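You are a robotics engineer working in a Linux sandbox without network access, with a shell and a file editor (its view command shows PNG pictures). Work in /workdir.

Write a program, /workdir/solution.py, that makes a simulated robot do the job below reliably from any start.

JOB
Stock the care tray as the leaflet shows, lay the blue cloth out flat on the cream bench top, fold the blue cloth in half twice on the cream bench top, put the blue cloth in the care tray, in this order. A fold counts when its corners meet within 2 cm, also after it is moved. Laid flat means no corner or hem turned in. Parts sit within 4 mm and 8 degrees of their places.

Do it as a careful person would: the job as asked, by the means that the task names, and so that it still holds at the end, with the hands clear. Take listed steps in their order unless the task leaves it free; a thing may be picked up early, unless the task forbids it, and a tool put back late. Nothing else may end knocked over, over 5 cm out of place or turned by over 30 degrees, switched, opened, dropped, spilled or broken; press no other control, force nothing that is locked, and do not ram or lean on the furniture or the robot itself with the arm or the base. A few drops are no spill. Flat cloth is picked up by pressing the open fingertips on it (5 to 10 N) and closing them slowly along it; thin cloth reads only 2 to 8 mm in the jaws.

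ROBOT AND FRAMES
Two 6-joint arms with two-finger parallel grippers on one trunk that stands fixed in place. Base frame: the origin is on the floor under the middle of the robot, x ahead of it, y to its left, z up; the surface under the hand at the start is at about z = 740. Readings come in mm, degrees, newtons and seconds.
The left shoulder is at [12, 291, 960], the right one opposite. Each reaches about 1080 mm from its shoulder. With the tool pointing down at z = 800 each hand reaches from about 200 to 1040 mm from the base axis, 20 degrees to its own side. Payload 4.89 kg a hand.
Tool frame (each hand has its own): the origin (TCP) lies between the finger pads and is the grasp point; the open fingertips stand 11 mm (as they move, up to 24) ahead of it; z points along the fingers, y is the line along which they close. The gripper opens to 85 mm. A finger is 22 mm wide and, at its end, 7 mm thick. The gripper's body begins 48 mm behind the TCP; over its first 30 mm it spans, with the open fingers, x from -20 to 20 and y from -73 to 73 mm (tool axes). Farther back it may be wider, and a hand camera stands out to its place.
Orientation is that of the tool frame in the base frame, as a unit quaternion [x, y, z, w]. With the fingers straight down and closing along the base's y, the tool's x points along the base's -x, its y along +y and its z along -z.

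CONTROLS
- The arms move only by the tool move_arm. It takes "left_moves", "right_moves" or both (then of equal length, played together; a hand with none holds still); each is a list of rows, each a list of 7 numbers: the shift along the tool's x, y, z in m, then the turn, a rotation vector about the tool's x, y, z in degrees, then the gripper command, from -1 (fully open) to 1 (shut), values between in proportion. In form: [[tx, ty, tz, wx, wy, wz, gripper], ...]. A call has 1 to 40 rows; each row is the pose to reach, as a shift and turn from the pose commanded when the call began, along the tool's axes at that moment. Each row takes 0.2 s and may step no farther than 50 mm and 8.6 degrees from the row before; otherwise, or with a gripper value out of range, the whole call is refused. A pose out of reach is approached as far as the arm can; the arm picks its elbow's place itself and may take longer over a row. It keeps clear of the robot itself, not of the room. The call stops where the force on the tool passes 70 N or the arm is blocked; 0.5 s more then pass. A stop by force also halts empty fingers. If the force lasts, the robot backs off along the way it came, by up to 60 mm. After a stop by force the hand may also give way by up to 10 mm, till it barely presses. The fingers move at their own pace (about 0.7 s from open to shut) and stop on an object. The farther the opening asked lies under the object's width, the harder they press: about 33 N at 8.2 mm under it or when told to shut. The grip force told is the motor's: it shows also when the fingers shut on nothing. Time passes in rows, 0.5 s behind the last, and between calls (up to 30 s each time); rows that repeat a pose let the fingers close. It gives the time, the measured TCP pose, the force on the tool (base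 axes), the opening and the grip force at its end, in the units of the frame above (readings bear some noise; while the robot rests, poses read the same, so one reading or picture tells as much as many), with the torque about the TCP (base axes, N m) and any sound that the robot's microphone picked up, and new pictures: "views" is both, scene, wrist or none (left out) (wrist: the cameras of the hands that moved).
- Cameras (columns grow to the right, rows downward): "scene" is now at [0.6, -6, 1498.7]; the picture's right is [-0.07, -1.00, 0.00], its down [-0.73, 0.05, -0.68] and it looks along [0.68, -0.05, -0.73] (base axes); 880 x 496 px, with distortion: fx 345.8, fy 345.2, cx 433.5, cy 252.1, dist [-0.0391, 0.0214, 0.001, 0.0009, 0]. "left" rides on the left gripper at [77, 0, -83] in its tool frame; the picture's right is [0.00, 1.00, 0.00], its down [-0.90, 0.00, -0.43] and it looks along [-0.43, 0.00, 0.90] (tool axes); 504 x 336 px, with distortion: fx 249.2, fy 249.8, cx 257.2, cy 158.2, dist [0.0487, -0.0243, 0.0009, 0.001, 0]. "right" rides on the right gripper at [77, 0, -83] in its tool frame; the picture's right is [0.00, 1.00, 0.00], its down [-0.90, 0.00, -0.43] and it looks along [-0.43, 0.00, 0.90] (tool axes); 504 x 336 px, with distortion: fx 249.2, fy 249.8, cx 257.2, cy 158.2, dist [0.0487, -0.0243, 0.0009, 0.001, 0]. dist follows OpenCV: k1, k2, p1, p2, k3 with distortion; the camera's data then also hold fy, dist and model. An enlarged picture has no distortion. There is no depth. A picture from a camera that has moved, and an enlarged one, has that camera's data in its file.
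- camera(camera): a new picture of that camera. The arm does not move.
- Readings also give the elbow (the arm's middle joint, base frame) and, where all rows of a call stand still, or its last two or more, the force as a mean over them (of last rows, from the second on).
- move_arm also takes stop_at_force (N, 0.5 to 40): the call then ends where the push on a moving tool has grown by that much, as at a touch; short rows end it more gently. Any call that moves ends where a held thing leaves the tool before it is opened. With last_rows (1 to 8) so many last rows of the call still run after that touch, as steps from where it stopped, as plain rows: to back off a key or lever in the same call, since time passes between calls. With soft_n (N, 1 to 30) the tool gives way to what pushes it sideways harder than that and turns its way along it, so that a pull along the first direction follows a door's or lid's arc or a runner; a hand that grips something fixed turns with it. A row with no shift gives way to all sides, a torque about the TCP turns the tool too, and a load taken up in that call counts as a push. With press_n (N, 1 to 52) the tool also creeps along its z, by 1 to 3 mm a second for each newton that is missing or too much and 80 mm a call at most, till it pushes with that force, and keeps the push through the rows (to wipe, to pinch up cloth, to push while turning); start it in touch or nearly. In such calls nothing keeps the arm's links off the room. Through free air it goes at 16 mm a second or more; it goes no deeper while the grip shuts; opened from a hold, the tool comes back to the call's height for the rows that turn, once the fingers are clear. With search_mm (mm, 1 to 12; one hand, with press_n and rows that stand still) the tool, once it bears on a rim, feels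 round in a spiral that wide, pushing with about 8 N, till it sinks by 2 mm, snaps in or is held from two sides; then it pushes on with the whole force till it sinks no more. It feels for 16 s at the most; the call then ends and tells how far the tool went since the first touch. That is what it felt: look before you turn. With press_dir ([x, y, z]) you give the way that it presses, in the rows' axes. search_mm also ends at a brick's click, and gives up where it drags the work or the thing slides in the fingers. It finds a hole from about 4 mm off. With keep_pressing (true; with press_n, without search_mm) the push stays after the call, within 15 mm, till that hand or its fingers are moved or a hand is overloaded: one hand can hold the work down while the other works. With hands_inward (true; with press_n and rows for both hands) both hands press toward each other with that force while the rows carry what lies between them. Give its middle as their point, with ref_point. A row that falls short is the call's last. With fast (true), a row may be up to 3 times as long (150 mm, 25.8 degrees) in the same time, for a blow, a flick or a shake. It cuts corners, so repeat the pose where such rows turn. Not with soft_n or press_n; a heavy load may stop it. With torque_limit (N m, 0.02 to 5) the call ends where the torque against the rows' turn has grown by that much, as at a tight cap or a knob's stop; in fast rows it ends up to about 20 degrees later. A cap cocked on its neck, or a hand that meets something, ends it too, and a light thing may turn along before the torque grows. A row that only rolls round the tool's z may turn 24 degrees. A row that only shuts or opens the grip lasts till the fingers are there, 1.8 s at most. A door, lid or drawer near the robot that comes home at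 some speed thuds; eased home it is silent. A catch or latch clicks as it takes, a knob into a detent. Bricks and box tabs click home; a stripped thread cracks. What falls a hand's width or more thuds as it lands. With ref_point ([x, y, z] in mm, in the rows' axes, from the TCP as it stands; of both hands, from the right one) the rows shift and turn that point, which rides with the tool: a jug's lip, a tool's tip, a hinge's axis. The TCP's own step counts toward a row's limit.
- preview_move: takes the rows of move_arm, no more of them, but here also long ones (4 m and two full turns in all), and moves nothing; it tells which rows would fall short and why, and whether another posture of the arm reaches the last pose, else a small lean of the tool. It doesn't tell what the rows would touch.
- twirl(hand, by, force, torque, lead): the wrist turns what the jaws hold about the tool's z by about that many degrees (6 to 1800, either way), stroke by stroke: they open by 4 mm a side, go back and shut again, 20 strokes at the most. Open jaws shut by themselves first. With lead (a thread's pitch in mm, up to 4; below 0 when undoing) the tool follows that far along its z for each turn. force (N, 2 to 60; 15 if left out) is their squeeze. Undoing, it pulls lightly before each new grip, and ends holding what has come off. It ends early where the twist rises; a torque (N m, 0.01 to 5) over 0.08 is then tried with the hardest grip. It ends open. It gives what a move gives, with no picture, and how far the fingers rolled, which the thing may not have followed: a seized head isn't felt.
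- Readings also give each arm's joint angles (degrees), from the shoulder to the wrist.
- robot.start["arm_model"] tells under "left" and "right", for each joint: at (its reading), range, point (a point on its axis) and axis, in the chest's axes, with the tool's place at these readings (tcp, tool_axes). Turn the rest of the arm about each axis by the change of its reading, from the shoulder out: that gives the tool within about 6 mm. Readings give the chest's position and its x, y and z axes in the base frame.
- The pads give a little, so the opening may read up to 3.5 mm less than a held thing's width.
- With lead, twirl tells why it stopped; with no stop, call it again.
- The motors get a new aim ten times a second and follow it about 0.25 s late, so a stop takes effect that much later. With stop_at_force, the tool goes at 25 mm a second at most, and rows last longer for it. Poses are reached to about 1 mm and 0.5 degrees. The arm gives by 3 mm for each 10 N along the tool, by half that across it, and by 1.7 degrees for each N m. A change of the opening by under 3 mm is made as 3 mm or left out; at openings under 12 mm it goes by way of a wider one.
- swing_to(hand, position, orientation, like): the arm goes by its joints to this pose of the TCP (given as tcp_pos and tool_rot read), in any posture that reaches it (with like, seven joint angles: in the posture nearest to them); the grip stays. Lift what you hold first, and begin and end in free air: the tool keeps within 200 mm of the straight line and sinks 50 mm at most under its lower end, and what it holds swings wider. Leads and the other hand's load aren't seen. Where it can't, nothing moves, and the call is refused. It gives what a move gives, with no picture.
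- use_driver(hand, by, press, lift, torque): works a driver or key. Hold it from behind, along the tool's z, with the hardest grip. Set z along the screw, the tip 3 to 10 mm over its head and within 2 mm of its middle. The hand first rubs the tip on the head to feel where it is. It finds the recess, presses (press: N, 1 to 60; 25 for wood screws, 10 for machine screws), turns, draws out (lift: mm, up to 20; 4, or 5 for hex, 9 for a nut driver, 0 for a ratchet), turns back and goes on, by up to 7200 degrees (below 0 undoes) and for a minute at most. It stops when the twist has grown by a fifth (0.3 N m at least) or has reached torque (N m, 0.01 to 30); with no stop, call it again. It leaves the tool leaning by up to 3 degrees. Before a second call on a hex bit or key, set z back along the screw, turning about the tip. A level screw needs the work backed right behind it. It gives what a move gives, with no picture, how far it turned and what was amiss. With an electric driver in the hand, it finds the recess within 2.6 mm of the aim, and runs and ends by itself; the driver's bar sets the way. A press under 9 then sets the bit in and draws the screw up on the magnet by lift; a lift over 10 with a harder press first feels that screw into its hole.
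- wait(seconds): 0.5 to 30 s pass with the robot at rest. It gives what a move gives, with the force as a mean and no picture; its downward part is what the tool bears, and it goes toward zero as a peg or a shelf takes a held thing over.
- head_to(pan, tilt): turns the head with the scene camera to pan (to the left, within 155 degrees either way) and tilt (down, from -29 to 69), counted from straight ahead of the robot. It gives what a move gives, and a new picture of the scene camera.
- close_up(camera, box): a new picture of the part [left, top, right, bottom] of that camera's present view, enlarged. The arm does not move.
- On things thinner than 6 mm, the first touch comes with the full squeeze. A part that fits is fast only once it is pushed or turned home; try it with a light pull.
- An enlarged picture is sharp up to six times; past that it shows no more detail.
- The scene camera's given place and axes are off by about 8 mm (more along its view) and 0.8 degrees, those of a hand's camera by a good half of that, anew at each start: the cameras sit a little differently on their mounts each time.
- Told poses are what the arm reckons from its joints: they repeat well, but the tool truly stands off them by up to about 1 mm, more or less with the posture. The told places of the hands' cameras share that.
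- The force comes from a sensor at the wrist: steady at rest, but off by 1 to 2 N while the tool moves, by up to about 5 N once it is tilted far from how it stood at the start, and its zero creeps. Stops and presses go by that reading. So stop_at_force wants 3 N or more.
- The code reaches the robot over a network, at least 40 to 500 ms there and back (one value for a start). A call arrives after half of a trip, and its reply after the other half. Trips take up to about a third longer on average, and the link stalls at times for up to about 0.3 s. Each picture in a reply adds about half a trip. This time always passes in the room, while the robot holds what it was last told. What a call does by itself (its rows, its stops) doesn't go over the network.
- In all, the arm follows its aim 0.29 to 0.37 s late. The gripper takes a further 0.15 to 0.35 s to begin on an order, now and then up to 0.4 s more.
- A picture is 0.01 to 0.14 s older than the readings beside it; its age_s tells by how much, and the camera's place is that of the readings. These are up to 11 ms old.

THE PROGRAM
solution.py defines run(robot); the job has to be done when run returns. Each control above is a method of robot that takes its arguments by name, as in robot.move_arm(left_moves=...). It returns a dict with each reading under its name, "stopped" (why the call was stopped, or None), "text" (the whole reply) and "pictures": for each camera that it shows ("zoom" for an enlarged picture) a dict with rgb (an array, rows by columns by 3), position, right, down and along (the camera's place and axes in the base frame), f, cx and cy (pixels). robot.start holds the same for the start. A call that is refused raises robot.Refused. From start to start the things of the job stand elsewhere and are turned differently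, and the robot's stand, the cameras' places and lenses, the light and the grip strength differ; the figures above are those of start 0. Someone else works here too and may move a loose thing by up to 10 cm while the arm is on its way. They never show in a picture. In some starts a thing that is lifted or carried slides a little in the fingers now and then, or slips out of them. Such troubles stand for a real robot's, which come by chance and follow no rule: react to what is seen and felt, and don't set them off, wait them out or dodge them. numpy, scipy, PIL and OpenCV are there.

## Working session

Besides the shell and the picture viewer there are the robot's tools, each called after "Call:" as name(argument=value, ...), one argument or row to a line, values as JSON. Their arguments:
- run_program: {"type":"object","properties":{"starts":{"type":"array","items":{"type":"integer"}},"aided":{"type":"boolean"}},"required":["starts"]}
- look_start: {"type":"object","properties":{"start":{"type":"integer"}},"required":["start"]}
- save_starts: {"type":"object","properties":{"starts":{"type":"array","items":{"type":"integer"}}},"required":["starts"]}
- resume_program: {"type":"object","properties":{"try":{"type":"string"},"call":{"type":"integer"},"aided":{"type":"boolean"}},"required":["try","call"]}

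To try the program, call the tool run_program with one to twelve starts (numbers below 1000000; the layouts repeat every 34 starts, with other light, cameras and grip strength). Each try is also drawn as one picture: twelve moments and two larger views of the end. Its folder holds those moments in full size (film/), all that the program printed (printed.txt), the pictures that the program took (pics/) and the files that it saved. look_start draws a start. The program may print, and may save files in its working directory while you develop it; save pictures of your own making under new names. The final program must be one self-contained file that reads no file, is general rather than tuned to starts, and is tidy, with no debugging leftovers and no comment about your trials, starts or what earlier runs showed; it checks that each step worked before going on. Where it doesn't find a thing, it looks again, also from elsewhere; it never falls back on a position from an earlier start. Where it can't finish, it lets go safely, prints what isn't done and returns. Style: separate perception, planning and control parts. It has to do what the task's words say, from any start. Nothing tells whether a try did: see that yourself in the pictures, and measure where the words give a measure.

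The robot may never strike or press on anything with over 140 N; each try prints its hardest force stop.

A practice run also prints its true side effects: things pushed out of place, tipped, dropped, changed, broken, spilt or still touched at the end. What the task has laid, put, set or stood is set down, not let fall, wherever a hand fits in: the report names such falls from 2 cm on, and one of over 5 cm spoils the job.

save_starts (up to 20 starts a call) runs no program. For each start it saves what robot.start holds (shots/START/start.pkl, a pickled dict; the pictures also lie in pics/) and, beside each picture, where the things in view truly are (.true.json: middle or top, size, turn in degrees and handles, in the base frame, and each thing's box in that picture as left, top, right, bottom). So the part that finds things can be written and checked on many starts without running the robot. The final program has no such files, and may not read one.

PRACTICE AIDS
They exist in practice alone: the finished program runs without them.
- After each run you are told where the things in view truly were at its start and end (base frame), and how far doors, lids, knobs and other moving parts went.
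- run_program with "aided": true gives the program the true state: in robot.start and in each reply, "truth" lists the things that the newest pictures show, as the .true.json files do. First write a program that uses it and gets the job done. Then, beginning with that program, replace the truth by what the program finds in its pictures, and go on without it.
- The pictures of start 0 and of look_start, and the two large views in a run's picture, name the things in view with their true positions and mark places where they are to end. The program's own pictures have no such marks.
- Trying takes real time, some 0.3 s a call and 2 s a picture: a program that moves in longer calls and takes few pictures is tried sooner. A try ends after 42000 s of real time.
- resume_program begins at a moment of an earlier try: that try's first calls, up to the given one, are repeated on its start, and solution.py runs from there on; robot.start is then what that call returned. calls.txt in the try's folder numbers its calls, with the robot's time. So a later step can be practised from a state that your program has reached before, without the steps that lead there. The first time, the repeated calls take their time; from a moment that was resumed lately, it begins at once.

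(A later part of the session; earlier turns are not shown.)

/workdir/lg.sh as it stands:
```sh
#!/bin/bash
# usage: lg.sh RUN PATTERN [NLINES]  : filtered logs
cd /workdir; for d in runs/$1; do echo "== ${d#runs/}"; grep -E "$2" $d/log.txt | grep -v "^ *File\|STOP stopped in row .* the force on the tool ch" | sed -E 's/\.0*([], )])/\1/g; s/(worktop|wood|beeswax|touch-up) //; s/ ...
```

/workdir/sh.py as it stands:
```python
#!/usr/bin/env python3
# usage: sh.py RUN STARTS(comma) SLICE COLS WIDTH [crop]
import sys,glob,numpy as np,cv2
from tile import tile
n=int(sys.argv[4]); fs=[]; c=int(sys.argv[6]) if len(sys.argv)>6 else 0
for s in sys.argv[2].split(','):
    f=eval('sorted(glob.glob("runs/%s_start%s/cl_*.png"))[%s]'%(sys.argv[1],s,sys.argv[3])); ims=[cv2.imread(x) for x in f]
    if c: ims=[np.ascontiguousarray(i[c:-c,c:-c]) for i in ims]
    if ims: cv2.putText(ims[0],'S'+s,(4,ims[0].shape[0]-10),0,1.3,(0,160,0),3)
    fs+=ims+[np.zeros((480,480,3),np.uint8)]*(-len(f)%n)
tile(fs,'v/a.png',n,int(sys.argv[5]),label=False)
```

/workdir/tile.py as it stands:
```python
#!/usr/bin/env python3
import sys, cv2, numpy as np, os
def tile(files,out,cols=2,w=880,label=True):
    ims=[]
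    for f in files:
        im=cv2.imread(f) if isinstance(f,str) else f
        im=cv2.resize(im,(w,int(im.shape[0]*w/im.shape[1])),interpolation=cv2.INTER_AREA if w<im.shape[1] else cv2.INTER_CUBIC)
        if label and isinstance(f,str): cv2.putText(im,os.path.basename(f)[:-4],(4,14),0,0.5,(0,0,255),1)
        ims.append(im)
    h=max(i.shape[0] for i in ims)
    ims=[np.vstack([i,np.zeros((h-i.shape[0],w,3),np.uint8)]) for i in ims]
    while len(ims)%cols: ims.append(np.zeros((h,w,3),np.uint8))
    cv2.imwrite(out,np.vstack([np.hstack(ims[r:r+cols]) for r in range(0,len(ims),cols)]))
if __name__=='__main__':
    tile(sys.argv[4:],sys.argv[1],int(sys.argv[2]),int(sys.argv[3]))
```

Call:
resume_program(
  try="059_start25",
  call=564,
  aided=true,
)

```text
start 25: the program ran to its end; ended at 956 s after 55 calls; force stops 0; side effects: none; picture: runs/063_start25/film.png
truly, at the start (base frame, mm): care tray middle [720.0, -110.0, 760.0], turned -96.0 degrees; worktop oil bottle middle [812.0, -433.0, 793.0], turned 65.0 degrees; wood soap bottle middle [628.0, -344.0, 789.0], turned -40.0 degrees; beeswax jar middle [700.0, -380.0, 766.0], turned 13.0 degrees; touch-up stick middle [955.0, -417.0, 775.0], turned -41.0 degrees; touch-up pen middle [875.0, -9.0, 776.0], turned -100.0 degrees; blue cloth middle [812.0, 202.0, 759.0], its own corners [[804.0, 322.0, 743.0], [825.0, 218.0, 741.0], [907.0, 103.0, 741.0], [772.0, 250.0, 758.0]], 21% lying open; cream bench top top [930.0, 50.0, 740.0], turned -90.0 degrees; care tray top [725.0, -64.0, 746.0], turned -96.0 degrees
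truly, at the end (base frame, mm): care tray middle [720.0, -110.0, 760.0], turned -96.0 degrees; worktop oil bottle middle [788.0, -221.0, 799.0], turned -95.0 degrees; wood soap bottle middle [735.0, -217.0, 795.0], turned -92.0 degrees; blue cloth middle [782.0, 266.0, 742.0], its own corners [[756.0, 114.0, 742.0], [950.0, 307.0, 746.0], [760.0, 468.0, 747.0], [633.0, 243.0, 764.0]], 85% lying open; cream bench top top [930.0, 50.0, 740.0], turned -90.0 degrees; care tray top [725.0, -64.0, 746.0], turned -96.0 degrees; care kit leaflet middle [1131.0, -53.0, 873.0], turned -109.0 degrees
```

```bash
cd /workdir; W=130 ./lg.sh 063_start25 '.' | grep -v "edge\|agrees";  ./sh.py 063 25 : 5 310
```

```text
== 063_start25
828 #7 TRUE 0.99 [[561,220,744],[754,442,741],[977,252,741],[780,87,742]]
828 #7 FACT 1.01 0.99 sides [271,274,288,290] skew 31 blunt [2,26,-1,2]
828 #7 site [772,290,740] -45.2
828 #7 FLIP
828 #7 SPREAD (([562.9,220] 93.8 0.94) ([753.6,438.3] 95.9 0.97)) 289.9 True
848 #12 pinched ((2 10.3) (2.30 4.50)) ((left 2 10.9 0) (right 2.30 3.70 0))
853 #14    tension 0 260.3 3 2 2.30
871 #22 TRUE 0.87 [[764,99,760],[951,310,750],[777,476,742],[632,254,763]]
871 #22 FACT 0.89 0.87 sides [231,283,261,272] skew -31.1 blunt [26,-2,8,1]
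871 #22 SPREAD (([967.9,295.9] 106.7 0.97) ([777,473.9] 92.4 0.99)) 261.1 False
871 #22 SPREAD (([777,473.9] 92.4 0.99) ([616.2,288.4] 140 0.07)) 245.5 True
889 #27 pinched ((2 10.5) (0 21.3)) ((left 2 10.5 0) (right 0 21.1 0))
900 #33 TRUE 0.83 [[749,118,756],[944,322,747],[782,476,751],[643,267,752]]
900 #33 FACT 0.85 0.83 sides [230,284,243,263] skew -29.4 blunt [23,5,8,-1]
900 #33 SPREAD (([961.7,309.7] 111.1 0.97) ([784.3,475.6] 54.9 0.85)) 243 False
900 #33 SPREAD (([618.6,235.6] 134.6 0.10) ([784.3,475.6] 54.9 0.85)) 291.6 True
915 #38 pinched ((2 26.4) (0 20.8)) ((left 2 25.8 0) (right 0 21.1 0))
926 #44 TRUE 0.76 [[740,132,757],[930,335,747],[770,476,752],[647,268,751]]
926 #44 SPREAD (([948,320.4] 110.7 0.97) ([775,474.7] 47.9 0.85)) 231.8 False
926 #44 SPREAD (([758.5,105.4] 101.2 0.94) ([948,320.4] 110.7 0.97)) 286.6 True
940 #49 pinched ((9.40 25.4) (6.20 17.4)) ((left 9 26 0) (right 3.10 8.40 0))
948 #52    tension 1 260.9 2.26 9 3.10
956 #55 Traceback (most recent call last):
f.lay_flat()
~~~~~~~~~~^^
raise Trouble("the cloth is not laid out flat")
<run_path>.Trouble: the cloth is not laid out flat
```

View /workdir/v/a.png

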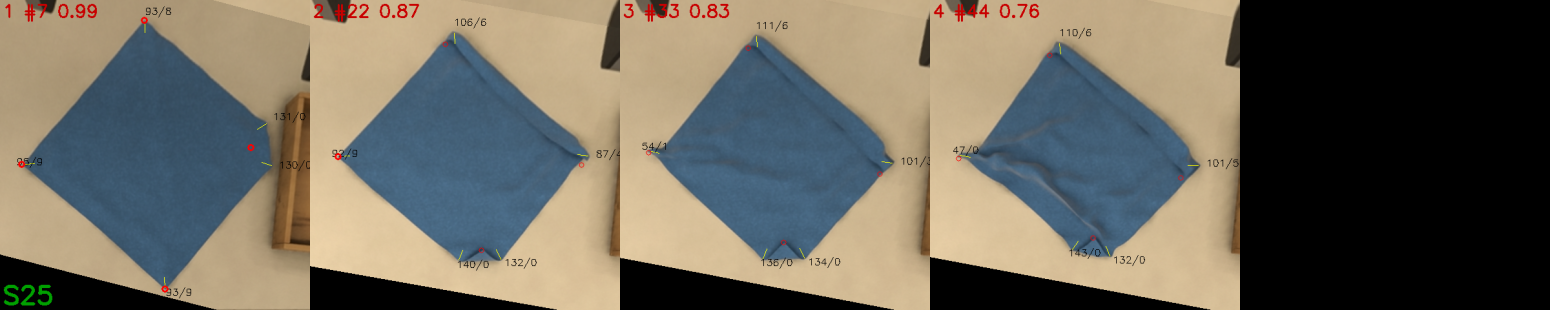

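```bash
cd /workdir && ls && wc -l src/* && cat mk.sh res.sh
```

```text
cl.py
cp.py
ed.py
exp
last.sh
lg.sh
mk.sh
mont.py
old
p.py
pics
res.sh
runs
sh.py
shots
solution.py
sp.py
src
start0
tile.py
tp.sh
tr.sh
v
xx.sh
zc.py
    96 src/a_geometry.py
   140 src/b_things.py
   125 src/c_view.py
   230 src/d_room.py
   180 src/e_items.py
   197 src/f_cloth.py
   223 src/g_arms.py
   109 src/h_grasps.py
   314 src/i_cloth_plans.py
   203 src/j_fold_plans.py
   124 src/m_control.py
   440 src/p_stock.py
   437 src/q_cloth.py
    34 src/r_run.py
    99 src/z_debug.py
  2951 total
#!/bin/bash
cd /workdir; cat src/[a-x]_*.py src/z_debug.py exp/$1.py > solution.py; python3 -c "exec(open('solution.py').read().replace('open(\"log.txt\"','open(\"/dev/null\"'))" && date
#!/bin/bash
# usage: res.sh NAME RUNDIR... : build solution.py for resuming; calibrations of all given runs are embedded
cd /workdir; N=$1; shift
python3 - "$@" > exp/_pre.py <<'P'
import sys,pickle,base64
out=[]
for r in sys.argv[1:]:
    s=int(r.split('_start')[1]); cal=pickle.load(open('runs/%s/cal.pkl'%r,'rb'))
    if len(cal)>3: st=cal[3]
    else:
        st=pickle.load(open('shots/%d/start.pkl'%s,'rb')); st={'arm_model':st['arm_model'],'chest position':st['chest position'],'pictures':{'scene':{'position':st['pictures']['scene']['position']}}}
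    out.append((cal[:3],st,cal[4] if len(cal)>4 else False))
print('import base64\nPRE=pickle.loads(base64.b64decode(%r))'%base64.b64encode(pickle.dumps(out)))
print('''
class Proxy:
    def __init__(self, robot, start): self._r, self.start = robot, start
    def __getattr__(self, k): return getattr(self._r, k)
def resumed(robot):
    T = robot.head_to(pan=-5, tilt=48)["truth"]
    c = [t for t in T if t["name"] == "care tray" and "centre" in t][0]
    (mounts, refs, pl), st, stocked = min(PRE, key=lambda e: apart(e[0][2][1][0], c["centre"]) * 0.1 + abs(wrap(e[0][2][1][1] - c["yaw"])))
    world = World(); control = Control(Proxy(robot, {**robot.start, **st}), world); survey = Survey(control); _N[0] = 1
    control.mounts, survey.references = mounts, refs
    world.bench, world.tray, world.leaflet = Bench(*pl[0]), Tray(at(c["centre"], BENCH_Z), c["yaw"]), Leaflet(*pl[2])
    control.rest(); T = control.call("camera", camera="scene")["truth"]
    for k in LEAFLET_ORDER:
        t = truth(k.name)
        if stocked: world.stocked.append(k)
        elif t: world.items[k] = Item(k, at(t["centre"], BENCH_Z), UP)
    return control, survey
''')
P
cat exp/_pre.py exp/$N.py > exp/_all.py; ./mk.sh _all
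```

```bash
cd /workdir && cat src/a_geometry.py src/b_things.py src/c_view.py
```

```text
"""Stock the care tray, spread the cloth, fold it twice and lay it in the tray.

Parts: geometry, knowledge of the things, perception, planning, control, steps of the job.
Lengths are in mm and angles in degrees, in the robot's base frame.
"""
import itertools
import math
from collections import namedtuple

import cv2
import numpy as np
from scipy import ndimage
from scipy.spatial.transform import Rotation


# ======================================================================================
# Geometry
# ======================================================================================

UP = np.array([0.0, 0.0, 1.0])
HANDS = ("left", "right")
OTHER = {"left": "right", "right": "left"}
Pose = namedtuple("Pose", "p R")


class Trouble(Exception):
    """A step could not be done."""


class Botched(Trouble):
    """The cloth has to be spread out anew."""


def norm(v):
    return float(np.linalg.norm(v))


def unit(v):
    return np.asarray(v, float) / max(norm(v), 1e-9)


def at(p, z=0.0):
    """The point over p at height z."""
    return np.array([p[0], p[1], z], float)


def apart(p, q):
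    """Distance as seen from above."""
    return math.hypot(p[0] - q[0], p[1] - q[1])


def heading(angle):
    return np.array([math.cos(math.radians(angle)), math.sin(math.radians(angle)), 0.0])


def bearing(v):
    return math.degrees(math.atan2(v[1], v[0]))


def wrap(angle):
    return (angle + 180.0) % 360.0 - 180.0


def cross(a, b):
    return np.array([a[1] * b[2] - a[2] * b[1], a[2] * b[0] - a[0] * b[2], a[0] * b[1] - a[1] * b[0]])


def rotation(vector):
    """Matrix of a rotation vector given in degrees."""
    return cv2.Rodrigues(np.radians(np.asarray(vector, float)))[0]


def rotation_vector(R):
    return Rotation.from_matrix(R).as_rotvec(degrees=True)


def tool_axes(yaw, pitch=0.0):
    """Fingers down, the hand facing yaw with its camera behind; pitch swings the fingers toward yaw."""
    face, c, s = heading(yaw), math.cos(math.radians(pitch)), math.sin(math.radians(pitch))
    return np.column_stack([-c * face - s * UP, heading(yaw + 90), s * face - c * UP])


def leaned(R, toward, angle):
    """R with the fingers swung by angle toward a bearing."""
    return rotation(heading(toward - 90) * angle) @ R


def yaw_of(R):
    return bearing(R[:, 1]) - 90.0


def ring(centre, radius, count):
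    """Points of a level circle and their outward directions."""
    angles = np.arange(count) * 2 * math.pi / count
    outward = np.column_stack([np.cos(angles), np.sin(angles), np.zeros(count)])
    return centre + radius * outward, outward


# ======================================================================================
# The things of the job
# ======================================================================================

# bands: (from height, to height, radius at the lower end, at the upper end, colour);
# hole: its place in the tray; hold: height of the grasp; label: heights of the label's white field.
Kind = namedtuple("Kind", "name radius height bands hole hold label")

LEAFLET_ORDER = (
    Kind("worktop oil bottle", 20.0, 106.0,
         ((0, 77, 20, 20, "brown"), (77, 91, 20, 10, "brown"), (91, 106, 10.5, 10.5, "black")),
         (105.0, 78.0), 65.0, (30, 50)),
    Kind("wood soap bottle", 16.0, 98.0,
         ((0, 72, 16, 16, "green"), (72, 83, 16, 10, "green"), (83, 98, 10.5, 10.5, "white")),
         (105.0, 26.0), 58.0, (30, 51)),
    Kind("beeswax jar", 24.0, 52.0,
         ((0, 39, 23.5, 23.5, "gold"), (39, 52, 24, 24, "gold")), (105.0, -31.0), 51.0, (7, 23)),
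    Kind("touch-up stick", 10.5, 70.0,
         ((0, 50, 10.5, 10.5, "red"), (50, 70, 10.5, 10.5, "red")), (79.0, -87.0), 60.0, None),
    Kind("touch-up pen", 7.0, 72.0,
         ((0, 52, 7, 7, "white"), (52, 72, 7, 7, "black")), (131.0, -87.0), 62.0, None),
)

LABEL_SPAN = 153
BENCH_Z = 740.0
BENCH_WIDTH, BENCH_DEPTH = 1300.0, 800.0


class Placed:
    """Something that stands on the bench: u runs along its yaw, v to the left of that."""

    def __init__(self, centre, yaw):
        self.centre, self.yaw = np.array(centre, float), float(yaw)
        self.axes = np.array([heading(yaw), heading(yaw + 90), UP])

    def point(self, u, v, height=0.0):
        return self.centre + np.array([u, v, height], float) @ self.axes

    def local(self, points):
        return (np.asarray(points, float) - self.centre) @ self.axes.T

    def box_distance(self, points, low, high):
        """Distance from a box given in own axes; negative inside."""
        local = self.local(points)
        out = np.maximum(np.array(low) - local, local - np.array(high))
        return np.linalg.norm(np.maximum(out, 0), axis=-1) + np.minimum(out.max(-1), 0)


class Bench(Placed):
    """Placed by the middle of its front edge."""

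    def inset(self, points):
        """How far the points lie inside the top's edges."""
        local = self.local(points)
        return np.minimum(np.minimum(local[..., 0], BENCH_DEPTH - local[..., 0]),
                          BENCH_WIDTH / 2 - abs(local[..., 1]))

    def distance(self, points):
        return self.box_distance(points, (0, -BENCH_WIDTH, -BENCH_Z), (BENCH_DEPTH, BENCH_WIDTH, 0))


class Leaflet(Placed):
    """Placed by the middle of its foot; it leans back toward its yaw."""
    WIDTH, LENGTH, LEAN = 420.0, 297.0, 27.0
    # Its pictures: across, up the sheet, half width, half height, and how brown they are.
    PICTURES = ((153, 190, 36, 16, 1.0), (51, 190, 36, 16, 0.5), (-51, 190, 36, 16, 0.5), (-153, 195, 48, 35, 0.55),
                (153, 70, 48, 33, 0.5), (51, 72, 46, 30, 0.5), (-51, 70, 36, 16, 1.0), (-153, 64, 45, 33, 1.1))

    @classmethod
    def pattern(cls):
        """Points of the sheet and round it in own axes, and how brown each is."""
        across, up = np.mgrid[-250:251:12.5, -20:290:12.5].reshape(2, -1)
        brown = sum(shade * ((abs(across - v) <= width) & (abs(up - h) <= height))
                    for v, h, width, height, shade in cls.PICTURES)
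        lean = math.radians(cls.LEAN)
        return np.column_stack([up * math.sin(lean), across, up * math.cos(lean)]), brown

    def distance(self, points):
        lean, local = math.radians(self.LEAN), self.local(points)
        before = local[..., 2] * math.sin(lean) - local[..., 0] * math.cos(lean)
        return np.maximum(before, self.box_distance(points, (0, -self.WIDTH / 2, -50), (200, self.WIDTH / 2, 275)))


class Tray(Placed):
    """u runs from the open compartment to the block with the holes."""
    HALF = (155.0, 112.0)
    WALL, RIM, BLOCK_TOP, FLOOR = 8.0, 40.0, 30.0, 6.0
    BLOCK_FROM, PLAY = 55.0, 1.0

    def hole(self, kind, height=BLOCK_TOP):
        return self.point(*kind.hole, height)

    def compartment(self):
        return self.point((self.BLOCK_FROM - self.HALF[0] + self.WALL) / 2, 0, self.FLOOR)

    def footprint_distance(self, points):
        return self.box_distance(points, (-self.HALF[0], -self.HALF[1], -1e3), (*self.HALF, 1e3))

    def holds(self, points):
        """Whether all the points lie over the compartment."""
        return bool((self.footprint_distance(points) < 2 - self.WALL).all() and (self.local(points)[:, 0] < self.BLOCK_FROM + 2).all())

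    def support(self, points):
        """Height over the bench of what lies under the points."""
        block = self.local(points)[..., 0] > self.BLOCK_FROM
        return np.where(self.footprint_distance(points) < 0, np.where(block, self.BLOCK_TOP, self.FLOOR), 0.0)

    def distance(self, points):
        (u, v), wall = self.HALF, self.WALL
        boxes = (((self.BLOCK_FROM, -v, -50), (u, v, self.BLOCK_TOP)), ((-u, -v, -50), (wall - u, v, self.RIM)),
                 ((-u, -v, -50), (self.BLOCK_FROM, wall - v, self.RIM)),
                 ((-u, v - wall, -50), (self.BLOCK_FROM, v, self.RIM)))
        return np.min([self.box_distance(points, *box) for box in boxes], 0)

    @classmethod
    def outline(cls, empty):
        """Points on the top edges in own axes, their outward directions, and which are rims of holes."""
        points, outward, rims = [], [], []
        for kind in empty:
            rim = ring(np.array([*kind.hole, cls.BLOCK_TOP]), kind.radius + cls.PLAY, 32)
            points += list(rim[0])
            outward += list(rim[1])
            rims += [True] * 32
        (u, v), edges = cls.HALF, []
        for side in (-1, 1):
            for inset in (0, cls.WALL):
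                edges.append(((25 - u, side * (v - inset), cls.RIM), (40, side * (v - inset), cls.RIM), (0, side, 0)))
            edges.append(((65, side * v, cls.BLOCK_TOP), (u - 10, side * v, cls.BLOCK_TOP), (0, side, 0)))
        edges += [((inset - u, 25 - v, cls.RIM), (inset - u, v - 25, cls.RIM), (-1, 0, 0)) for inset in (0, cls.WALL)]
        edges.append(((u, 10 - v, cls.BLOCK_TOP), (u, v - 10, cls.BLOCK_TOP), (1, 0, 0)))
        for first, last, direction in edges:
            points += list(np.linspace(first, last, 16))
            outward += [direction] * 16
            rims += [False] * 16
        return np.array(points), np.array(outward, float), np.array(rims)


CLOTH_SIDE = 290.0


# ======================================================================================
# Perception
# ======================================================================================

class View:
    """A picture with its camera. mount corrects the told camera: turn, then shift, in its own axes."""

    def __init__(self, picture, camera, mount):
        self.camera = camera
        self.rgb = np.asarray(picture["rgb"], np.float32)
        self.told = Pose(np.array(picture["position"], float),
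                         np.column_stack([picture["right"], picture["down"], picture["along"]]))
        self.focal = np.array([picture["f"], picture.get("fy", picture["f"])], float)
        self.middle = np.array([picture["cx"], picture["cy"]], float)
        self.dist = np.array(picture["dist"], float) if picture.get("dist") is not None else np.zeros(5)
        self.size = np.array(self.rgb.shape[1::-1])
        self.unhidden = np.ones(self.rgb.shape[:2], np.float32)
        self.remount(mount)

    def hide(self, spheres):
        """Marks the parts of the picture that show the robot, given as spheres."""
        for *centre, radius in spheres:
            depth = (centre - self.eye) @ self.axes[:, 2]
            if depth > max(3 * radius, 0.5 * norm(centre - self.eye)):
                size = (radius + 3) * self.focal[0] / depth
                cv2.circle(self.unhidden, tuple(int(value) for value in self.project(centre)), int(size), 0, -1)
        return self

    def remount(self, mount):
        self.eye = self.told.p + self.told.R @ mount[3:]
        self.axes = self.told.R @ rotation(mount[:3])

    def project(self, points):
        local = (np.asarray(points, float) - self.eye) @ self.axes
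        depth = np.maximum(local[..., 2], 1.0)
        x, y = local[..., 0] / depth, local[..., 1] / depth
        if self.dist.any():
            k1, k2, p1, p2, k3 = self.dist
            r = np.minimum(x * x + y * y, 3.0)
            gain = 1 + r * (k1 + r * (k2 + r * k3))
            x, y = (x * gain + 2 * p1 * x * y + p2 * (r + 2 * x * x),
                    y * gain + p1 * (r + 2 * y * y) + 2 * p2 * x * y)
        return np.stack([x, y], -1) * self.focal + self.middle

    def rays(self, pixels):
        flat = (np.asarray(pixels, float).reshape(-1, 2) - self.middle) / self.focal
        if self.dist.any():
            flat = cv2.undistortPoints(flat[:, None], np.eye(3), self.dist)[:, 0]
        return np.column_stack([flat, np.ones(len(flat))]) @ self.axes.T

    def onto(self, pixels, z):
        """Where the rays through the pixels meet the level plane at z."""
        rays = self.rays(pixels)
        return self.eye + rays * ((z - self.eye[2]) / rays[:, 2])[:, None]

    def _read(self, layer, points, outside):
        pixels = self.project(points).astype(np.float32)
        sheet = pixels.reshape(-1, pixels.shape[-2], 2) if pixels.ndim > 1 else pixels.reshape(1, 1, 2)
        seen = cv2.remap(layer, sheet, None, cv2.INTER_LINEAR, borderValue=(outside,) * 3)
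        return seen.reshape(pixels.shape[:-1] + layer.shape[2:])

    def colours(self, points):
        """Colours seen at an array of points, NaN outside the picture."""
        return self._read(self.rgb, points, np.nan)

    def shows(self, points):
        return self._read(self.unhidden, points, 0.0) > 0.5


class Plan:
    """A level grid for redrawing pictures as seen from above: rows run along x, columns along y."""

    def __init__(self, low, high, z, step):
        self.low, self.z, self.step = np.array(low[:2], float), z, step
        x, y = np.arange(low[0], high[0], step), np.arange(low[1], high[1], step)
        self.points = np.stack(np.broadcast_arrays(x[:, None], y[None, :], float(z)), -1)

    @classmethod
    def around(cls, centre, half, z, step):
        return cls(np.array(centre[:2]) - half, np.array(centre[:2]) + half, z, step)

    def place(self, cells):
        cells = np.asarray(cells, float)
        return np.concatenate([self.low + cells * self.step, np.full(cells.shape[:-1] + (1,), self.z)], -1)

    def cell(self, points):
        return (np.asarray(points, float)[..., :2] - self.low) / self.step

    def read(self, layer, points, outside=0.0):
        cells = np.moveaxis(self.cell(points), -1, 0)
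        return ndimage.map_coordinates(np.asarray(layer, np.float32), cells, order=1, cval=outside)


def tones(rgb):
    return np.log(rgb + 8.0)


def find_edges(view, points, outward, reach, brighter_outside=False):
    """The clearest change of colour within reach of each point, along its outward direction.

    Returns the pixels and the heights of the steps found there; 0 where nothing is seen."""
    pace = min(0.25, reach / 12)
    shifts = np.arange(-reach - 1.0, reach + 1.0 + pace / 2, pace)
    profile = tones(view.colours(points[:, None] + shifts[:, None] * outward[:, None]))
    slope = ndimage.gaussian_filter1d(profile, 0.45 / pace, axis=1, order=1, mode="nearest") / pace
    steps = slope.mean(2) if brighter_outside else np.sqrt((slope ** 2).mean(2))
    steps = np.nan_to_num(steps)
    rows = np.arange(len(points))
    best = np.argmax(steps * np.exp(-0.5 * (shifts / reach) ** 2), 1).clip(1, len(shifts) - 2)
    before, peak, after = steps[rows, best - 1], steps[rows, best], steps[rows, best + 1]
    between = np.clip(0.5 * (after - before) / np.maximum(2 * peak - before - after, 1e-6), -1, 1)
    found = points + (shifts[best] + between * pace)[:, None] * outward
    return view.project(found), np.where(np.isnan(profile).any((1, 2)), 0.0, peak)


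def robust_step(design, offsets, weights, trust, moved, tolerances):
    """The change of parameters that explains most of the offsets; trust holds moved plus the change near zero."""
    change = np.zeros(len(trust))
    for tolerance in tolerances:
        scale = np.sqrt(weights) / (1 + ((offsets - design @ change) / tolerance) ** 2)
        change = np.linalg.lstsq(np.vstack([design * scale[:, None], np.diag(trust)]),
                                 np.r_[offsets * scale, -moved * trust], rcond=None)[0]
    return change
```

```bash
cd /workdir && cat src/d_room.py src/e_items.py
```

```text
# Colours against the bench top: log brightness, log red/green, log blue/green, and their spreads.
COLOURS = {
    "bench": ((0.0, 0.0, 0.0), (0.30, 0.03, 0.04)),
    "wood": ((-0.55, 0.22, -0.29), (0.40, 0.06, 0.09)),
    "brown": ((-1.15, 0.37, -0.32), (0.26, 0.07, 0.11)),
    "black": ((-1.35, 0.01, 0.04), (0.28, 0.06, 0.08)),
    "green": ((-0.90, -0.48, -0.20), (0.30, 0.15, 0.10)),
    "white": ((-0.08, -0.015, 0.05), (0.25, 0.035, 0.035)),
    "gold": ((-0.68, 0.18, -0.62), (0.30, 0.05, 0.12)),
    "red": ((-0.98, 0.65, -0.05), (0.28, 0.11, 0.09)),
}


def bench_colour(view):
    """The colour that most of the brighter things at the bench's height have."""
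    seen = view.colours(Plan((600, -400), (950, 600), BENCH_Z, 8).points).reshape(-1, 3)
    seen = seen[~np.isnan(seen[:, 0])]
    return np.median(seen[seen.sum(1) >= np.median(seen.sum(1))], 0)


def bench_colour_in(view, known):
    """The known colour of the bench, at the brightness that it has in this view."""
    shade = shades(view.rgb[::4, ::4], known).reshape(-1, 3)
    bare = shade[(abs(shade[:, 1]) < 0.04) & (abs(shade[:, 2]) < 0.05) & (abs(shade[:, 0]) < 0.5)]
    if len(bare) < 0.08 * len(shade):
        return known
    return known * math.exp(np.percentile(bare[:, 0], 65))


def shades(rgb, bench):
    """Brightness and two colour ratios, against the bench's colour."""
    t = tones(rgb) - tones(bench)
    return np.stack([t.mean(-1), t[..., 0] - t[..., 1], t[..., 2] - t[..., 1]], -1)


def likeness(shade, colour):
    middle, spread = COLOURS[colour]
    return np.nan_to_num(np.exp(-0.5 * (((shade - middle) / spread) ** 2).sum(-1) / 1.5))


def best_placing(plan, layers, yaws, allowed=None):
    """Slides and turns a pattern over the plan. layers: pairs of a map and the pattern's points on it.

    Returns the best mean of the maps under the points, with its place and yaw."""
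    best = (-np.inf, None, None)
    for yaw in yaws:
        axes = np.array([heading(yaw)[:2], heading(yaw + 90)[:2]])
        total = 0
        for layer, pattern in layers:
            cells = np.rint(np.asarray(pattern, float) @ axes / plan.step).astype(int)
            half = np.abs(cells).max()
            kernel = np.zeros((2 * half + 1,) * 2, np.float32)
            np.add.at(kernel, tuple((cells + half).T), 1.0 / len(cells) / len(layers))
            total = total + cv2.filter2D(layer.astype(np.float32), -1, kernel, borderType=cv2.BORDER_CONSTANT)
        if allowed is not None:
            total = np.where(allowed, total, -np.inf)
        cell = np.unravel_index(np.argmax(total), total.shape)
        if total[cell] > best[0]:
            best = (float(total[cell]), plan.place(cell), yaw)
    return best


def patch(us, vs):
    return np.array(list(itertools.product(us, vs)), float)


def find_bench(view):
    """The bench top, from the steps in brightness at its front edge and at its two ends."""
    plan = Plan((300, -1100), (1100, 1300), BENCH_Z, 2.0)
    light = tones(view.colours(plan.points)).mean(-1)
    rise = np.nan_to_num(ndimage.gaussian_filter(light, (1.2, 3), order=(1, 0))).clip(0, 0.03)
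    xs, ys = np.arange(380.0, 720.0), np.arange(-350.0, 550.0, 10)
    slopes = np.radians(np.arange(-6, 6.1, 0.25))
    lines = np.array([plan.read(rise, np.stack(np.broadcast_arrays(xs[:, None] - slope * ys, ys), -1)).mean(1)
                      for slope in slopes])
    row, column = np.unravel_index(np.argmax(lines), lines.shape)
    line = lines[row]
    peaks = [i for i in range(column, min(column + 30, len(xs) - 1))
             if line[i] >= max(line[i - 1], line[i + 1], 0.3 * line[column])]
    front = Placed((xs[max(peaks)], 0, BENCH_Z), math.degrees(slopes[row]))
    sideways = np.nan_to_num(ndimage.gaussian_filter(light, (3, 2), order=(0, 1))).clip(-0.03, 0.03)
    vs = np.arange(-1000.0, 1250.0, 2)
    strips = front.centre + np.arange(20, 300, 10)[:, None, None] * front.axes[0] + vs[:, None] * front.axes[1]
    steps = plan.read(sideways, strips).mean(0)
    span = int(BENCH_WIDTH / 2)
    right, left = steps[:-span], -steps[span:]
    near = np.argmax(ndimage.maximum_filter1d(right, 21) + ndimage.maximum_filter1d(left, 21) + 0.1 * (right + left))
    window = slice(max(near - 20, 0), near + 21)
    ends = [vs[window][np.argmax(side[window])] for side in (right, left)]
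    return Bench(front.point(0, np.mean(ends) + BENCH_WIDTH / 2), front.yaw)


def refine_bench(view, bench, reference, near):
    """The bench with its front edge where a close view shows it, round a place; unchanged if it is not seen."""
    across = bench.local(near)[1] + np.arange(-240.0, 241.0, 8)
    points = bench.centre + across[:, None] * bench.axes[1]
    inward = np.tile(bench.axes[0], (len(points), 1))
    pixels, steps = find_edges(view, points, inward, 16, True)
    found = view.onto(pixels, BENCH_Z)
    bare = likeness(shades(view.colours(found + 6 * inward), reference), "bench") > 0.2
    found = found[bare & (steps > 0.02) & view.shows(points)]
    if len(found) < 12:
        return bench
    middle, way = fit_line(found, 1.0)
    way = way * np.sign(way @ bench.axes[1])
    note("edge", len(found), bench.local(middle), bearing(way) - 90 - bench.yaw, np.percentile(abs(np.cross(found - middle, way)[:, 2]), (50, 80)))
    return Bench(middle + way * (way @ (bench.centre - middle)), bearing(way) - 90)


def find_leaflet(view, bench, reference):
    """The leaflet, from the pattern of its brown pictures, or None."""
    shade = shades(view.rgb, reference)
    brown = (shade[..., 1] - shade[..., 2]).clip(0, 0.6)
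    local, pattern = Leaflet.pattern()
    middle, yaw = bench.point(500, 0), bench.yaw
    for span, step, turns, blur, every in (((200, 520), 16.0, range(-24, 25, 12), 3.0, 3),
                                           ((24, 24), 4.0, np.arange(-12, 12.1, 1.5), 1.0, 1)):
        smooth = cv2.GaussianBlur(brown.astype(np.float32), (0, 0), blur)
        feet = Plan(middle[:2] - span, middle[:2] + span, BENCH_Z, step).points.reshape(-1, 3)
        model, best = unit(pattern[::every] - pattern[::every].mean()), []
        for turn in turns:
            pixels = view.project(feet[:, None] + local[::every] @ Placed(middle, yaw + turn).axes)
            seen = cv2.remap(smooth, pixels.astype(np.float32), None, cv2.INTER_LINEAR)
            scores = seen @ model / (np.linalg.norm(seen - seen.mean(1, keepdims=True), axis=1) + 0.3)
            best.append((scores.max(), feet[np.argmax(scores)], yaw + turn))
        score, middle, yaw = max(best, key=lambda match: match[0])
    note("leaflet", score)
    return Leaflet(middle, yaw) if score > 0.4 else None


def spot_tray(view, bench, reference):
    """The tray's rough place, as a wooden oblong; which end holds the block is left open."""
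    plan = Plan(bench.point(-40, -BENCH_WIDTH / 2), bench.point(620, BENCH_WIDTH / 2), BENCH_Z + 25, 5.0)
    wood = (likeness(shades(view.colours(plan.points), reference), "wood") > 0.2) * 1.0
    (u, v), step = Tray.HALF, 10
    inside = patch(np.arange(5 - u, u, step), np.arange(5 - v, v, step))
    around = np.vstack([patch((-u - 20, u + 20), np.arange(-v, v, step)),
                        patch(np.arange(-u, u, step), (-v - 25, v + 25))])
    score, place, yaw = best_placing(plan, ((wood, inside), (1 - wood, around)), np.arange(0, 180, 3),
                                     bench.inset(plan.points) > 60)
    return Tray(at(place, BENCH_Z), yaw) if score > 0.7 else None


def tray_border(inset, height):
    """Points round the tray in its own axes."""
    u, v = np.array(Tray.HALF) - inset
    flat = np.vstack([patch((-u, u), np.linspace(-100, 100, 14)), patch(np.linspace(-140, 140, 20), (-v, v))])
    return np.column_stack([flat, [height] * len(flat)])


def tray_unmoved(view, reference, tray):
    """Whether the view, as far as it goes, shows no bench just inside the tray's border and no wood just outside it."""
    def shown(inset, height, colour):
        points = tray.centre + tray_border(inset, height) @ tray.axes
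        return view.shows(points) & (likeness(shades(view.colours(points), reference), colour) > 0.3)

    wrong = (shown(7, 33, "bench") | (shown(-14, 0, "wood") & shown(-14, Tray.RIM, "wood"))).sum()
    if wrong: note("tray wrong", wrong)
    return wrong < 8


def match_border(view, reference, guess):
    """Moves the guess a little so that its border fits the wood in the view."""
    plan = Plan.around(guess.centre, 230, BENCH_Z, 1.5)
    wood = np.prod([likeness(shades(view.colours(plan.points + UP * height), reference), "wood") > 0.1
                    for height in (2, 36)], 0) * 1.0
    layers = [(layer, tray_border(inset, 0)[:, :2]) for layer, inset in ((wood, 2), (wood, 5), (1 - wood, -2), (1 - wood, -5))]
    near = np.linalg.norm((plan.points - guess.centre)[..., :2], axis=-1) < 25
    _, place, yaw = best_placing(plan, layers, guess.yaw + np.arange(-6, 6.1, 0.5), near)
    return Tray(at(place, BENCH_Z), yaw)


def match_holes(view, guess, empty, slack, turn):
    """Moves the guess by up to slack and turn so that the empty holes fall on dark discs."""
    plan = Plan.around(guess.centre, 190 + slack, guess.centre[2] + Tray.BLOCK_TOP, 1.0)
    light = tones(view.colours(plan.points)).mean(-1)
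    light = np.where(np.isnan(light), np.nanmedian(light), light).astype(np.float32)
    layers = []
    for kind in empty:
        half = int(kind.radius) + 6
        radius = np.hypot(*np.mgrid[-half:half + 1, -half:half + 1]) - kind.radius - Tray.PLAY
        inner, outer = (radius > -3.5) & (radius < -0.5), (radius > 0.5) & (radius < 3.5)
        kernel = (outer / outer.sum() - inner / inner.sum()).astype(np.float32)
        layers.append((cv2.filter2D(light, -1, kernel), [kind.hole]))
    near = np.linalg.norm((plan.points - guess.centre)[..., :2], axis=-1) <= slack
    score, place, yaw = best_placing(plan, layers, guess.yaw + np.arange(-turn, turn + 0.1, 1.0), near)
    return score, Tray(at(place, guess.centre[2]), yaw)


def fit_tray(views, guesses, empty, mounts, cameras=(), known=None):
    """Fits the tray's edges to the views, each with its own first guess, and the mounts of the named cameras.

    A known tray stays where it is. Returns the tray, the mounts and the share of the edges that were found."""
    local, outward, rims = Tray.outline(empty)
    first = guesses[0]

    def unpack(x):
        fitted = dict(mounts, **{camera: x[3 + 6 * i:9 + 6 * i] for i, camera in enumerate(cameras)})
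        for view in views:
            view.remount(fitted[view.camera])
        return (known or Tray(first.centre + at(x), first.yaw + x[2])), fitted

    def misses(x, seen):
        tray, _ = unpack(x)
        parts = []
        for view, (chosen, pixels) in zip(views, seen):
            found = tray.local(view.onto(pixels, tray.centre[2] + local[chosen, 2]))
            parts.append(((found - local[chosen]) * outward[chosen]).sum(1) * np.where(rims[chosen], 1.0, 0.5))
        return np.concatenate(parts)

    trust = np.r_[1e-3, 1e-3, 1e-3, np.tile([1, 1, 1, 0.12, 0.12, 0.12], len(cameras))]
    x = np.concatenate([np.zeros(3)] + [mounts[camera] for camera in cameras])
    for round_, reach in enumerate((3.5, 3.0, 2.0, 1.5)):
        tray, _ = unpack(x)
        seen = []
        for view, guess in zip(views, guesses):
            model = guess if round_ == 0 else tray
            points, directions = model.centre + local @ model.axes, outward @ model.axes
            pixels, steps = np.zeros((len(local), 2)), np.zeros(len(local))
            for part, darker_inside in ((rims, True), (~rims, False)):
                if part.any():
                    pixels[part], steps[part] = find_edges(view, points[part], directions[part], reach, darker_inside)
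            seen.append((steps > 0.03, pixels[steps > 0.03]))
        offsets = misses(x, seen)
        design = np.column_stack([(misses(x + step, seen) - offsets) / 0.01 for step in 0.01 * np.eye(len(x))])
        x = x + robust_step(design, -offsets, 1.0, trust, x, (20.0, 2.0, 1.0, 0.5, 0.4, 0.4))
    close = int((abs(misses(x, seen)) < 0.6).sum())
    return (*unpack(x), close / (len(local) * len(views)))


# An item's place: the middle of its bottom and the direction from there to its top.
Item = namedtuple("Item", "kind foot axis")


def colour_maps(view, reference, kind):
    shade = shades(cv2.GaussianBlur(view.rgb, (0, 0), 0.8), reference)
    return {colour: likeness(shade, colour).astype(np.float32) * view.unhidden
            for colour in {band[4] for band in kind.bands} | {"white"}}


def item_scores(view, maps, kind, feet, axis):
    """How well the item's colours are seen, and no more of them beside it, for each of the feet."""
    def seen(colour, points):
        pixels = view.project(points).astype(np.float32)
        return ndimage.map_coordinates(maps[colour], pixels.T[::-1], order=0, cval=0.0)

    sight = view.eye - (feet + axis * kind.height / 2)
    across = sight - np.outer(sight @ axis, axis)
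    sideways = np.linalg.norm(across, axis=1)
    toward = across / np.maximum(sideways, 1.0)[:, None]
    side = np.cross(axis, toward)
    slant = np.clip((sideways - kind.radius) / np.linalg.norm(sight, axis=1) * 5 - 1, 0, 1)
    facing = np.clip(sight @ axis / np.linalg.norm(sight, axis=1) * 2.5, 0, 1)
    inside, beside = [], []
    top, top_radius, top_colour = feet + axis * kind.height, kind.bands[-1][3], kind.bands[-1][4]
    telling = {"white": 0.4}
    weight = facing * telling.get(top_colour, 1.0)
    for way in (toward, -toward, side, -side):
        inside.append((seen(top_colour, top + 0.6 * top_radius * way), weight))
    for way, share in ((-toward, 2.0), (side, 1.0), (-side, 1.0)):
        beside.append((seen(top_colour, top + (top_radius + 5) * way), weight * share))
    for low, high, low_radius, high_radius, colour in kind.bands:
        radius = (low_radius + high_radius) / 2
        weight = telling.get(colour, 1.0) * np.maximum(slant, low_radius != high_radius)
        for height in np.linspace(low, high, 2 + int((high - low) / 13))[:-1] + min(7.0, (high - low) / 4):
            middle = feet + axis * height
            labelled = kind.label and kind.label[0] - 6 < height < kind.label[1] + 12
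            for sign in (-1, 1):
                surface = middle + radius * (0.85 * toward + 0.5 * sign * side)
                inside.append((np.maximum(seen(colour, surface), 0.6 * seen("white", surface) if labelled else 0),
                               weight * (0.4 if labelled else 1.0)))
                beside.append((seen(colour, middle + sign * (max(low_radius, high_radius) + 5) * side), weight))
    own, spill = (sum(value * weight for value, weight in part) / (sum(weight for _, weight in part) + 1e-6)
                  for part in (inside, beside))
    return own * (1 - spill)


def spot_item(view, reference, kind, feet, axes=(UP,)):
    """The best of the offered places for the item, with its score."""
    pixels = view.project(feet + UP * 30)
    feet = feet[((pixels > 0) & (pixels < view.size)).all(1)]
    if not len(feet):
        return 0.0, None
    maps = colour_maps(view, reference, kind)
    best = (0.0, None)
    for axis in axes:
        offered = feet if axis[2] > 0.5 else feet + UP * kind.radius - axis * kind.height / 2
        scores = item_scores(view, maps, kind, offered, axis)
        if scores.max() > best[0]:
            best = (float(scores.max()), Item(kind, offered[np.argmax(scores)], axis))
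    return best


def item_contour(item, eye):
    """Points on the item's outline as seen from the eye, with the directions across that outline."""
    kind, foot, axis = item
    level = float((eye - foot) @ axis)
    across = eye - foot - level * axis
    toward = unit(across)
    side = cross(axis, toward)
    points, normals = [], []

    def rim(height, radius, near):
        edge = math.acos(min(radius / max(norm(across), 1.0), 1.0))
        for angle in np.linspace(-0.8, 0.8, 17) * (edge if near else math.pi - edge) + (0 if near else math.pi):
            radial = math.cos(angle) * toward + math.sin(angle) * side
            points.append(foot + axis * height + radial * radius)
            normal = unit(cross(cross(axis, radial), points[-1] - eye))
            normals.append(normal if normal @ radial > 0 else -normal)

    for low, high, radius, high_radius, _ in kind.bands:
        if radius == high_radius and norm(across) > 1.5 * radius:
            near = radius / norm(across)
            for sign in (-1, 1):
                radial = near * toward + sign * math.sqrt(1 - near * near) * side
                for height in np.linspace(low + 3, high - 3, 3 + int((high - low) / 6)):
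                    points.append(foot + axis * height + radial * radius)
                    normals.append(radial)
    first, last = kind.bands[0], kind.bands[-1]
    rim(kind.height - 0.5, last[3] - 0.4, level < kind.height)
    if norm(across) > 1.5 * kind.radius:
        rim(0.7, first[2] - 0.4, level > 0)
        if last[4] != first[4]:
            rim(last[0], last[2], True)
    return np.array(points), np.array(normals)


def fit_item(view, item, shift, tilt, above=0.0):
    """Fits the item's outline above a height. shift and tilt, by the base's axes, say how far it may be from the guess.

    Returns the item and the share of its outline that was found."""
    trust = 0.3 / np.r_[shift, np.radians(tilt) * np.ones(3)]
    moved = np.zeros(6)
    for reach in (5.0, 3.0, 1.5, 1.0):
        points, normals = item_contour(item, view.eye)
        points, normals = points[points[:, 2] > above], normals[points[:, 2] > above]
        pixels, steps = find_edges(view, points, normals, reach)
        rays = view.rays(pixels)
        rays *= (((points - view.eye) * rays).sum(1) / (rays * rays).sum(1))[:, None]
        offsets = ((view.eye + rays - points) * normals).sum(1)
        middle = item.foot + item.axis * item.kind.hold
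        design = np.hstack([normals, np.cross(points - middle, normals)])
        clear = np.clip(steps / 0.06, 0, 1) * (steps > 0.012)
        change = robust_step(design, offsets, clear, trust, moved, reach * np.array([2.0, 1.0, 0.5, 0.25, 0.25]))
        moved += change
        axis = unit(rotation(np.degrees(change[3:])) @ item.axis)
        item = Item(item.kind, middle + change[:3] - axis * item.kind.hold, axis)
    return item, float(np.mean((abs(offsets - design @ change) < 0.6) & (steps > 0.012)))


def middle_of(item):
    return item.foot + item.axis * item.kind.height / 2


def upright(item):
    return item.axis[2] > 0.7


def locate_item(view, reference, kind, places, axes=(UP,), guess=None):
    """The item as it rests on one of the places, or near the guess, and the share of its outline that is seen."""
    best, maps = (None, 0.0), colour_maps(view, reference, kind)
    for start in filter(None, (guess, spot_item(view, reference, kind, places, axes)[1])):
        sight = unit(at(start.foot - view.eye)) if upright(start) else start.axis
        for shift in (0, -6, 6, -12, 12):
            item, share = fit_item(view, start._replace(foot=start.foot + shift * sight), (6, 6, 0.2),
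                                   0.1 if upright(start) else (0.3, 0.3, 10))
            if share > best[1] and item_scores(view, maps, kind, item.foot[None], item.axis)[0] > 0.2:
                best = (item, share)
    return best


def label_votes(view, reference, item):
    """For each degree round the item: up to +1 where this view shows its label, down to -1 where its bare body."""
    kind = item.kind
    _, outward = ring(item.foot, kind.radius, 360)
    heights = np.linspace(*kind.label, 14)
    shade = shades(view.colours(item.foot + kind.radius * outward + heights[:, None, None] * UP), reference)
    white = np.exp(-0.5 * ((shade[..., 1] / 0.08) ** 2 + (shade[..., 2] / 0.14) ** 2))
    body = likeness(shade, kind.bands[0][4])
    squarely = outward @ unit(view.eye - item.foot - UP * heights.mean())
    return (np.nan_to_num(white).mean(0) - body.mean(0)) * np.clip(squarely * 4 - 0.6, 0, 1)


def label_bearing(votes):
    """The middle of the label, or None while the votes leave it open."""
    fits = ndimage.uniform_filter1d(votes, LABEL_SPAN, mode="wrap") * LABEL_SPAN
    best = int(np.argmax(fits))
    rival = fits[abs(wrap(np.arange(360) - best)) > 12].max()
    return float(best) if fits[best] > rival + 2 else None


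def item_skin(view, item):
    """Colours of the item's side that faces the camera, by height and angle."""
    kind, foot, axis = item
    toward = unit(cross(cross(axis, view.eye - foot), axis))
    heights, angles = np.arange(1.0, kind.height), np.radians(np.arange(-36, 37, 6))
    radii = np.interp(heights, [z for band in kind.bands for z in band[:2]], [r for band in kind.bands for r in band[2:4]])
    outward = np.outer(np.cos(angles), toward) + np.outer(np.sin(angles), cross(axis, toward))
    return tones(view.colours(foot + heights[:, None, None] * axis + radii[:, None, None] * outward))


def item_slide(view, item, skin):
    """How far the item has slid along its axis, away from its top, since its skin was seen."""
    slides, errors = np.arange(-10.0, 40.0), []
    for slide in slides:
        change = item_skin(view, Item(item.kind, item.foot - slide * item.axis, item.axis)) - skin
        errors.append(np.nanmean(abs(change - np.nanmedian(change))))
    return float(slides[np.nanargmin(errors)])
```

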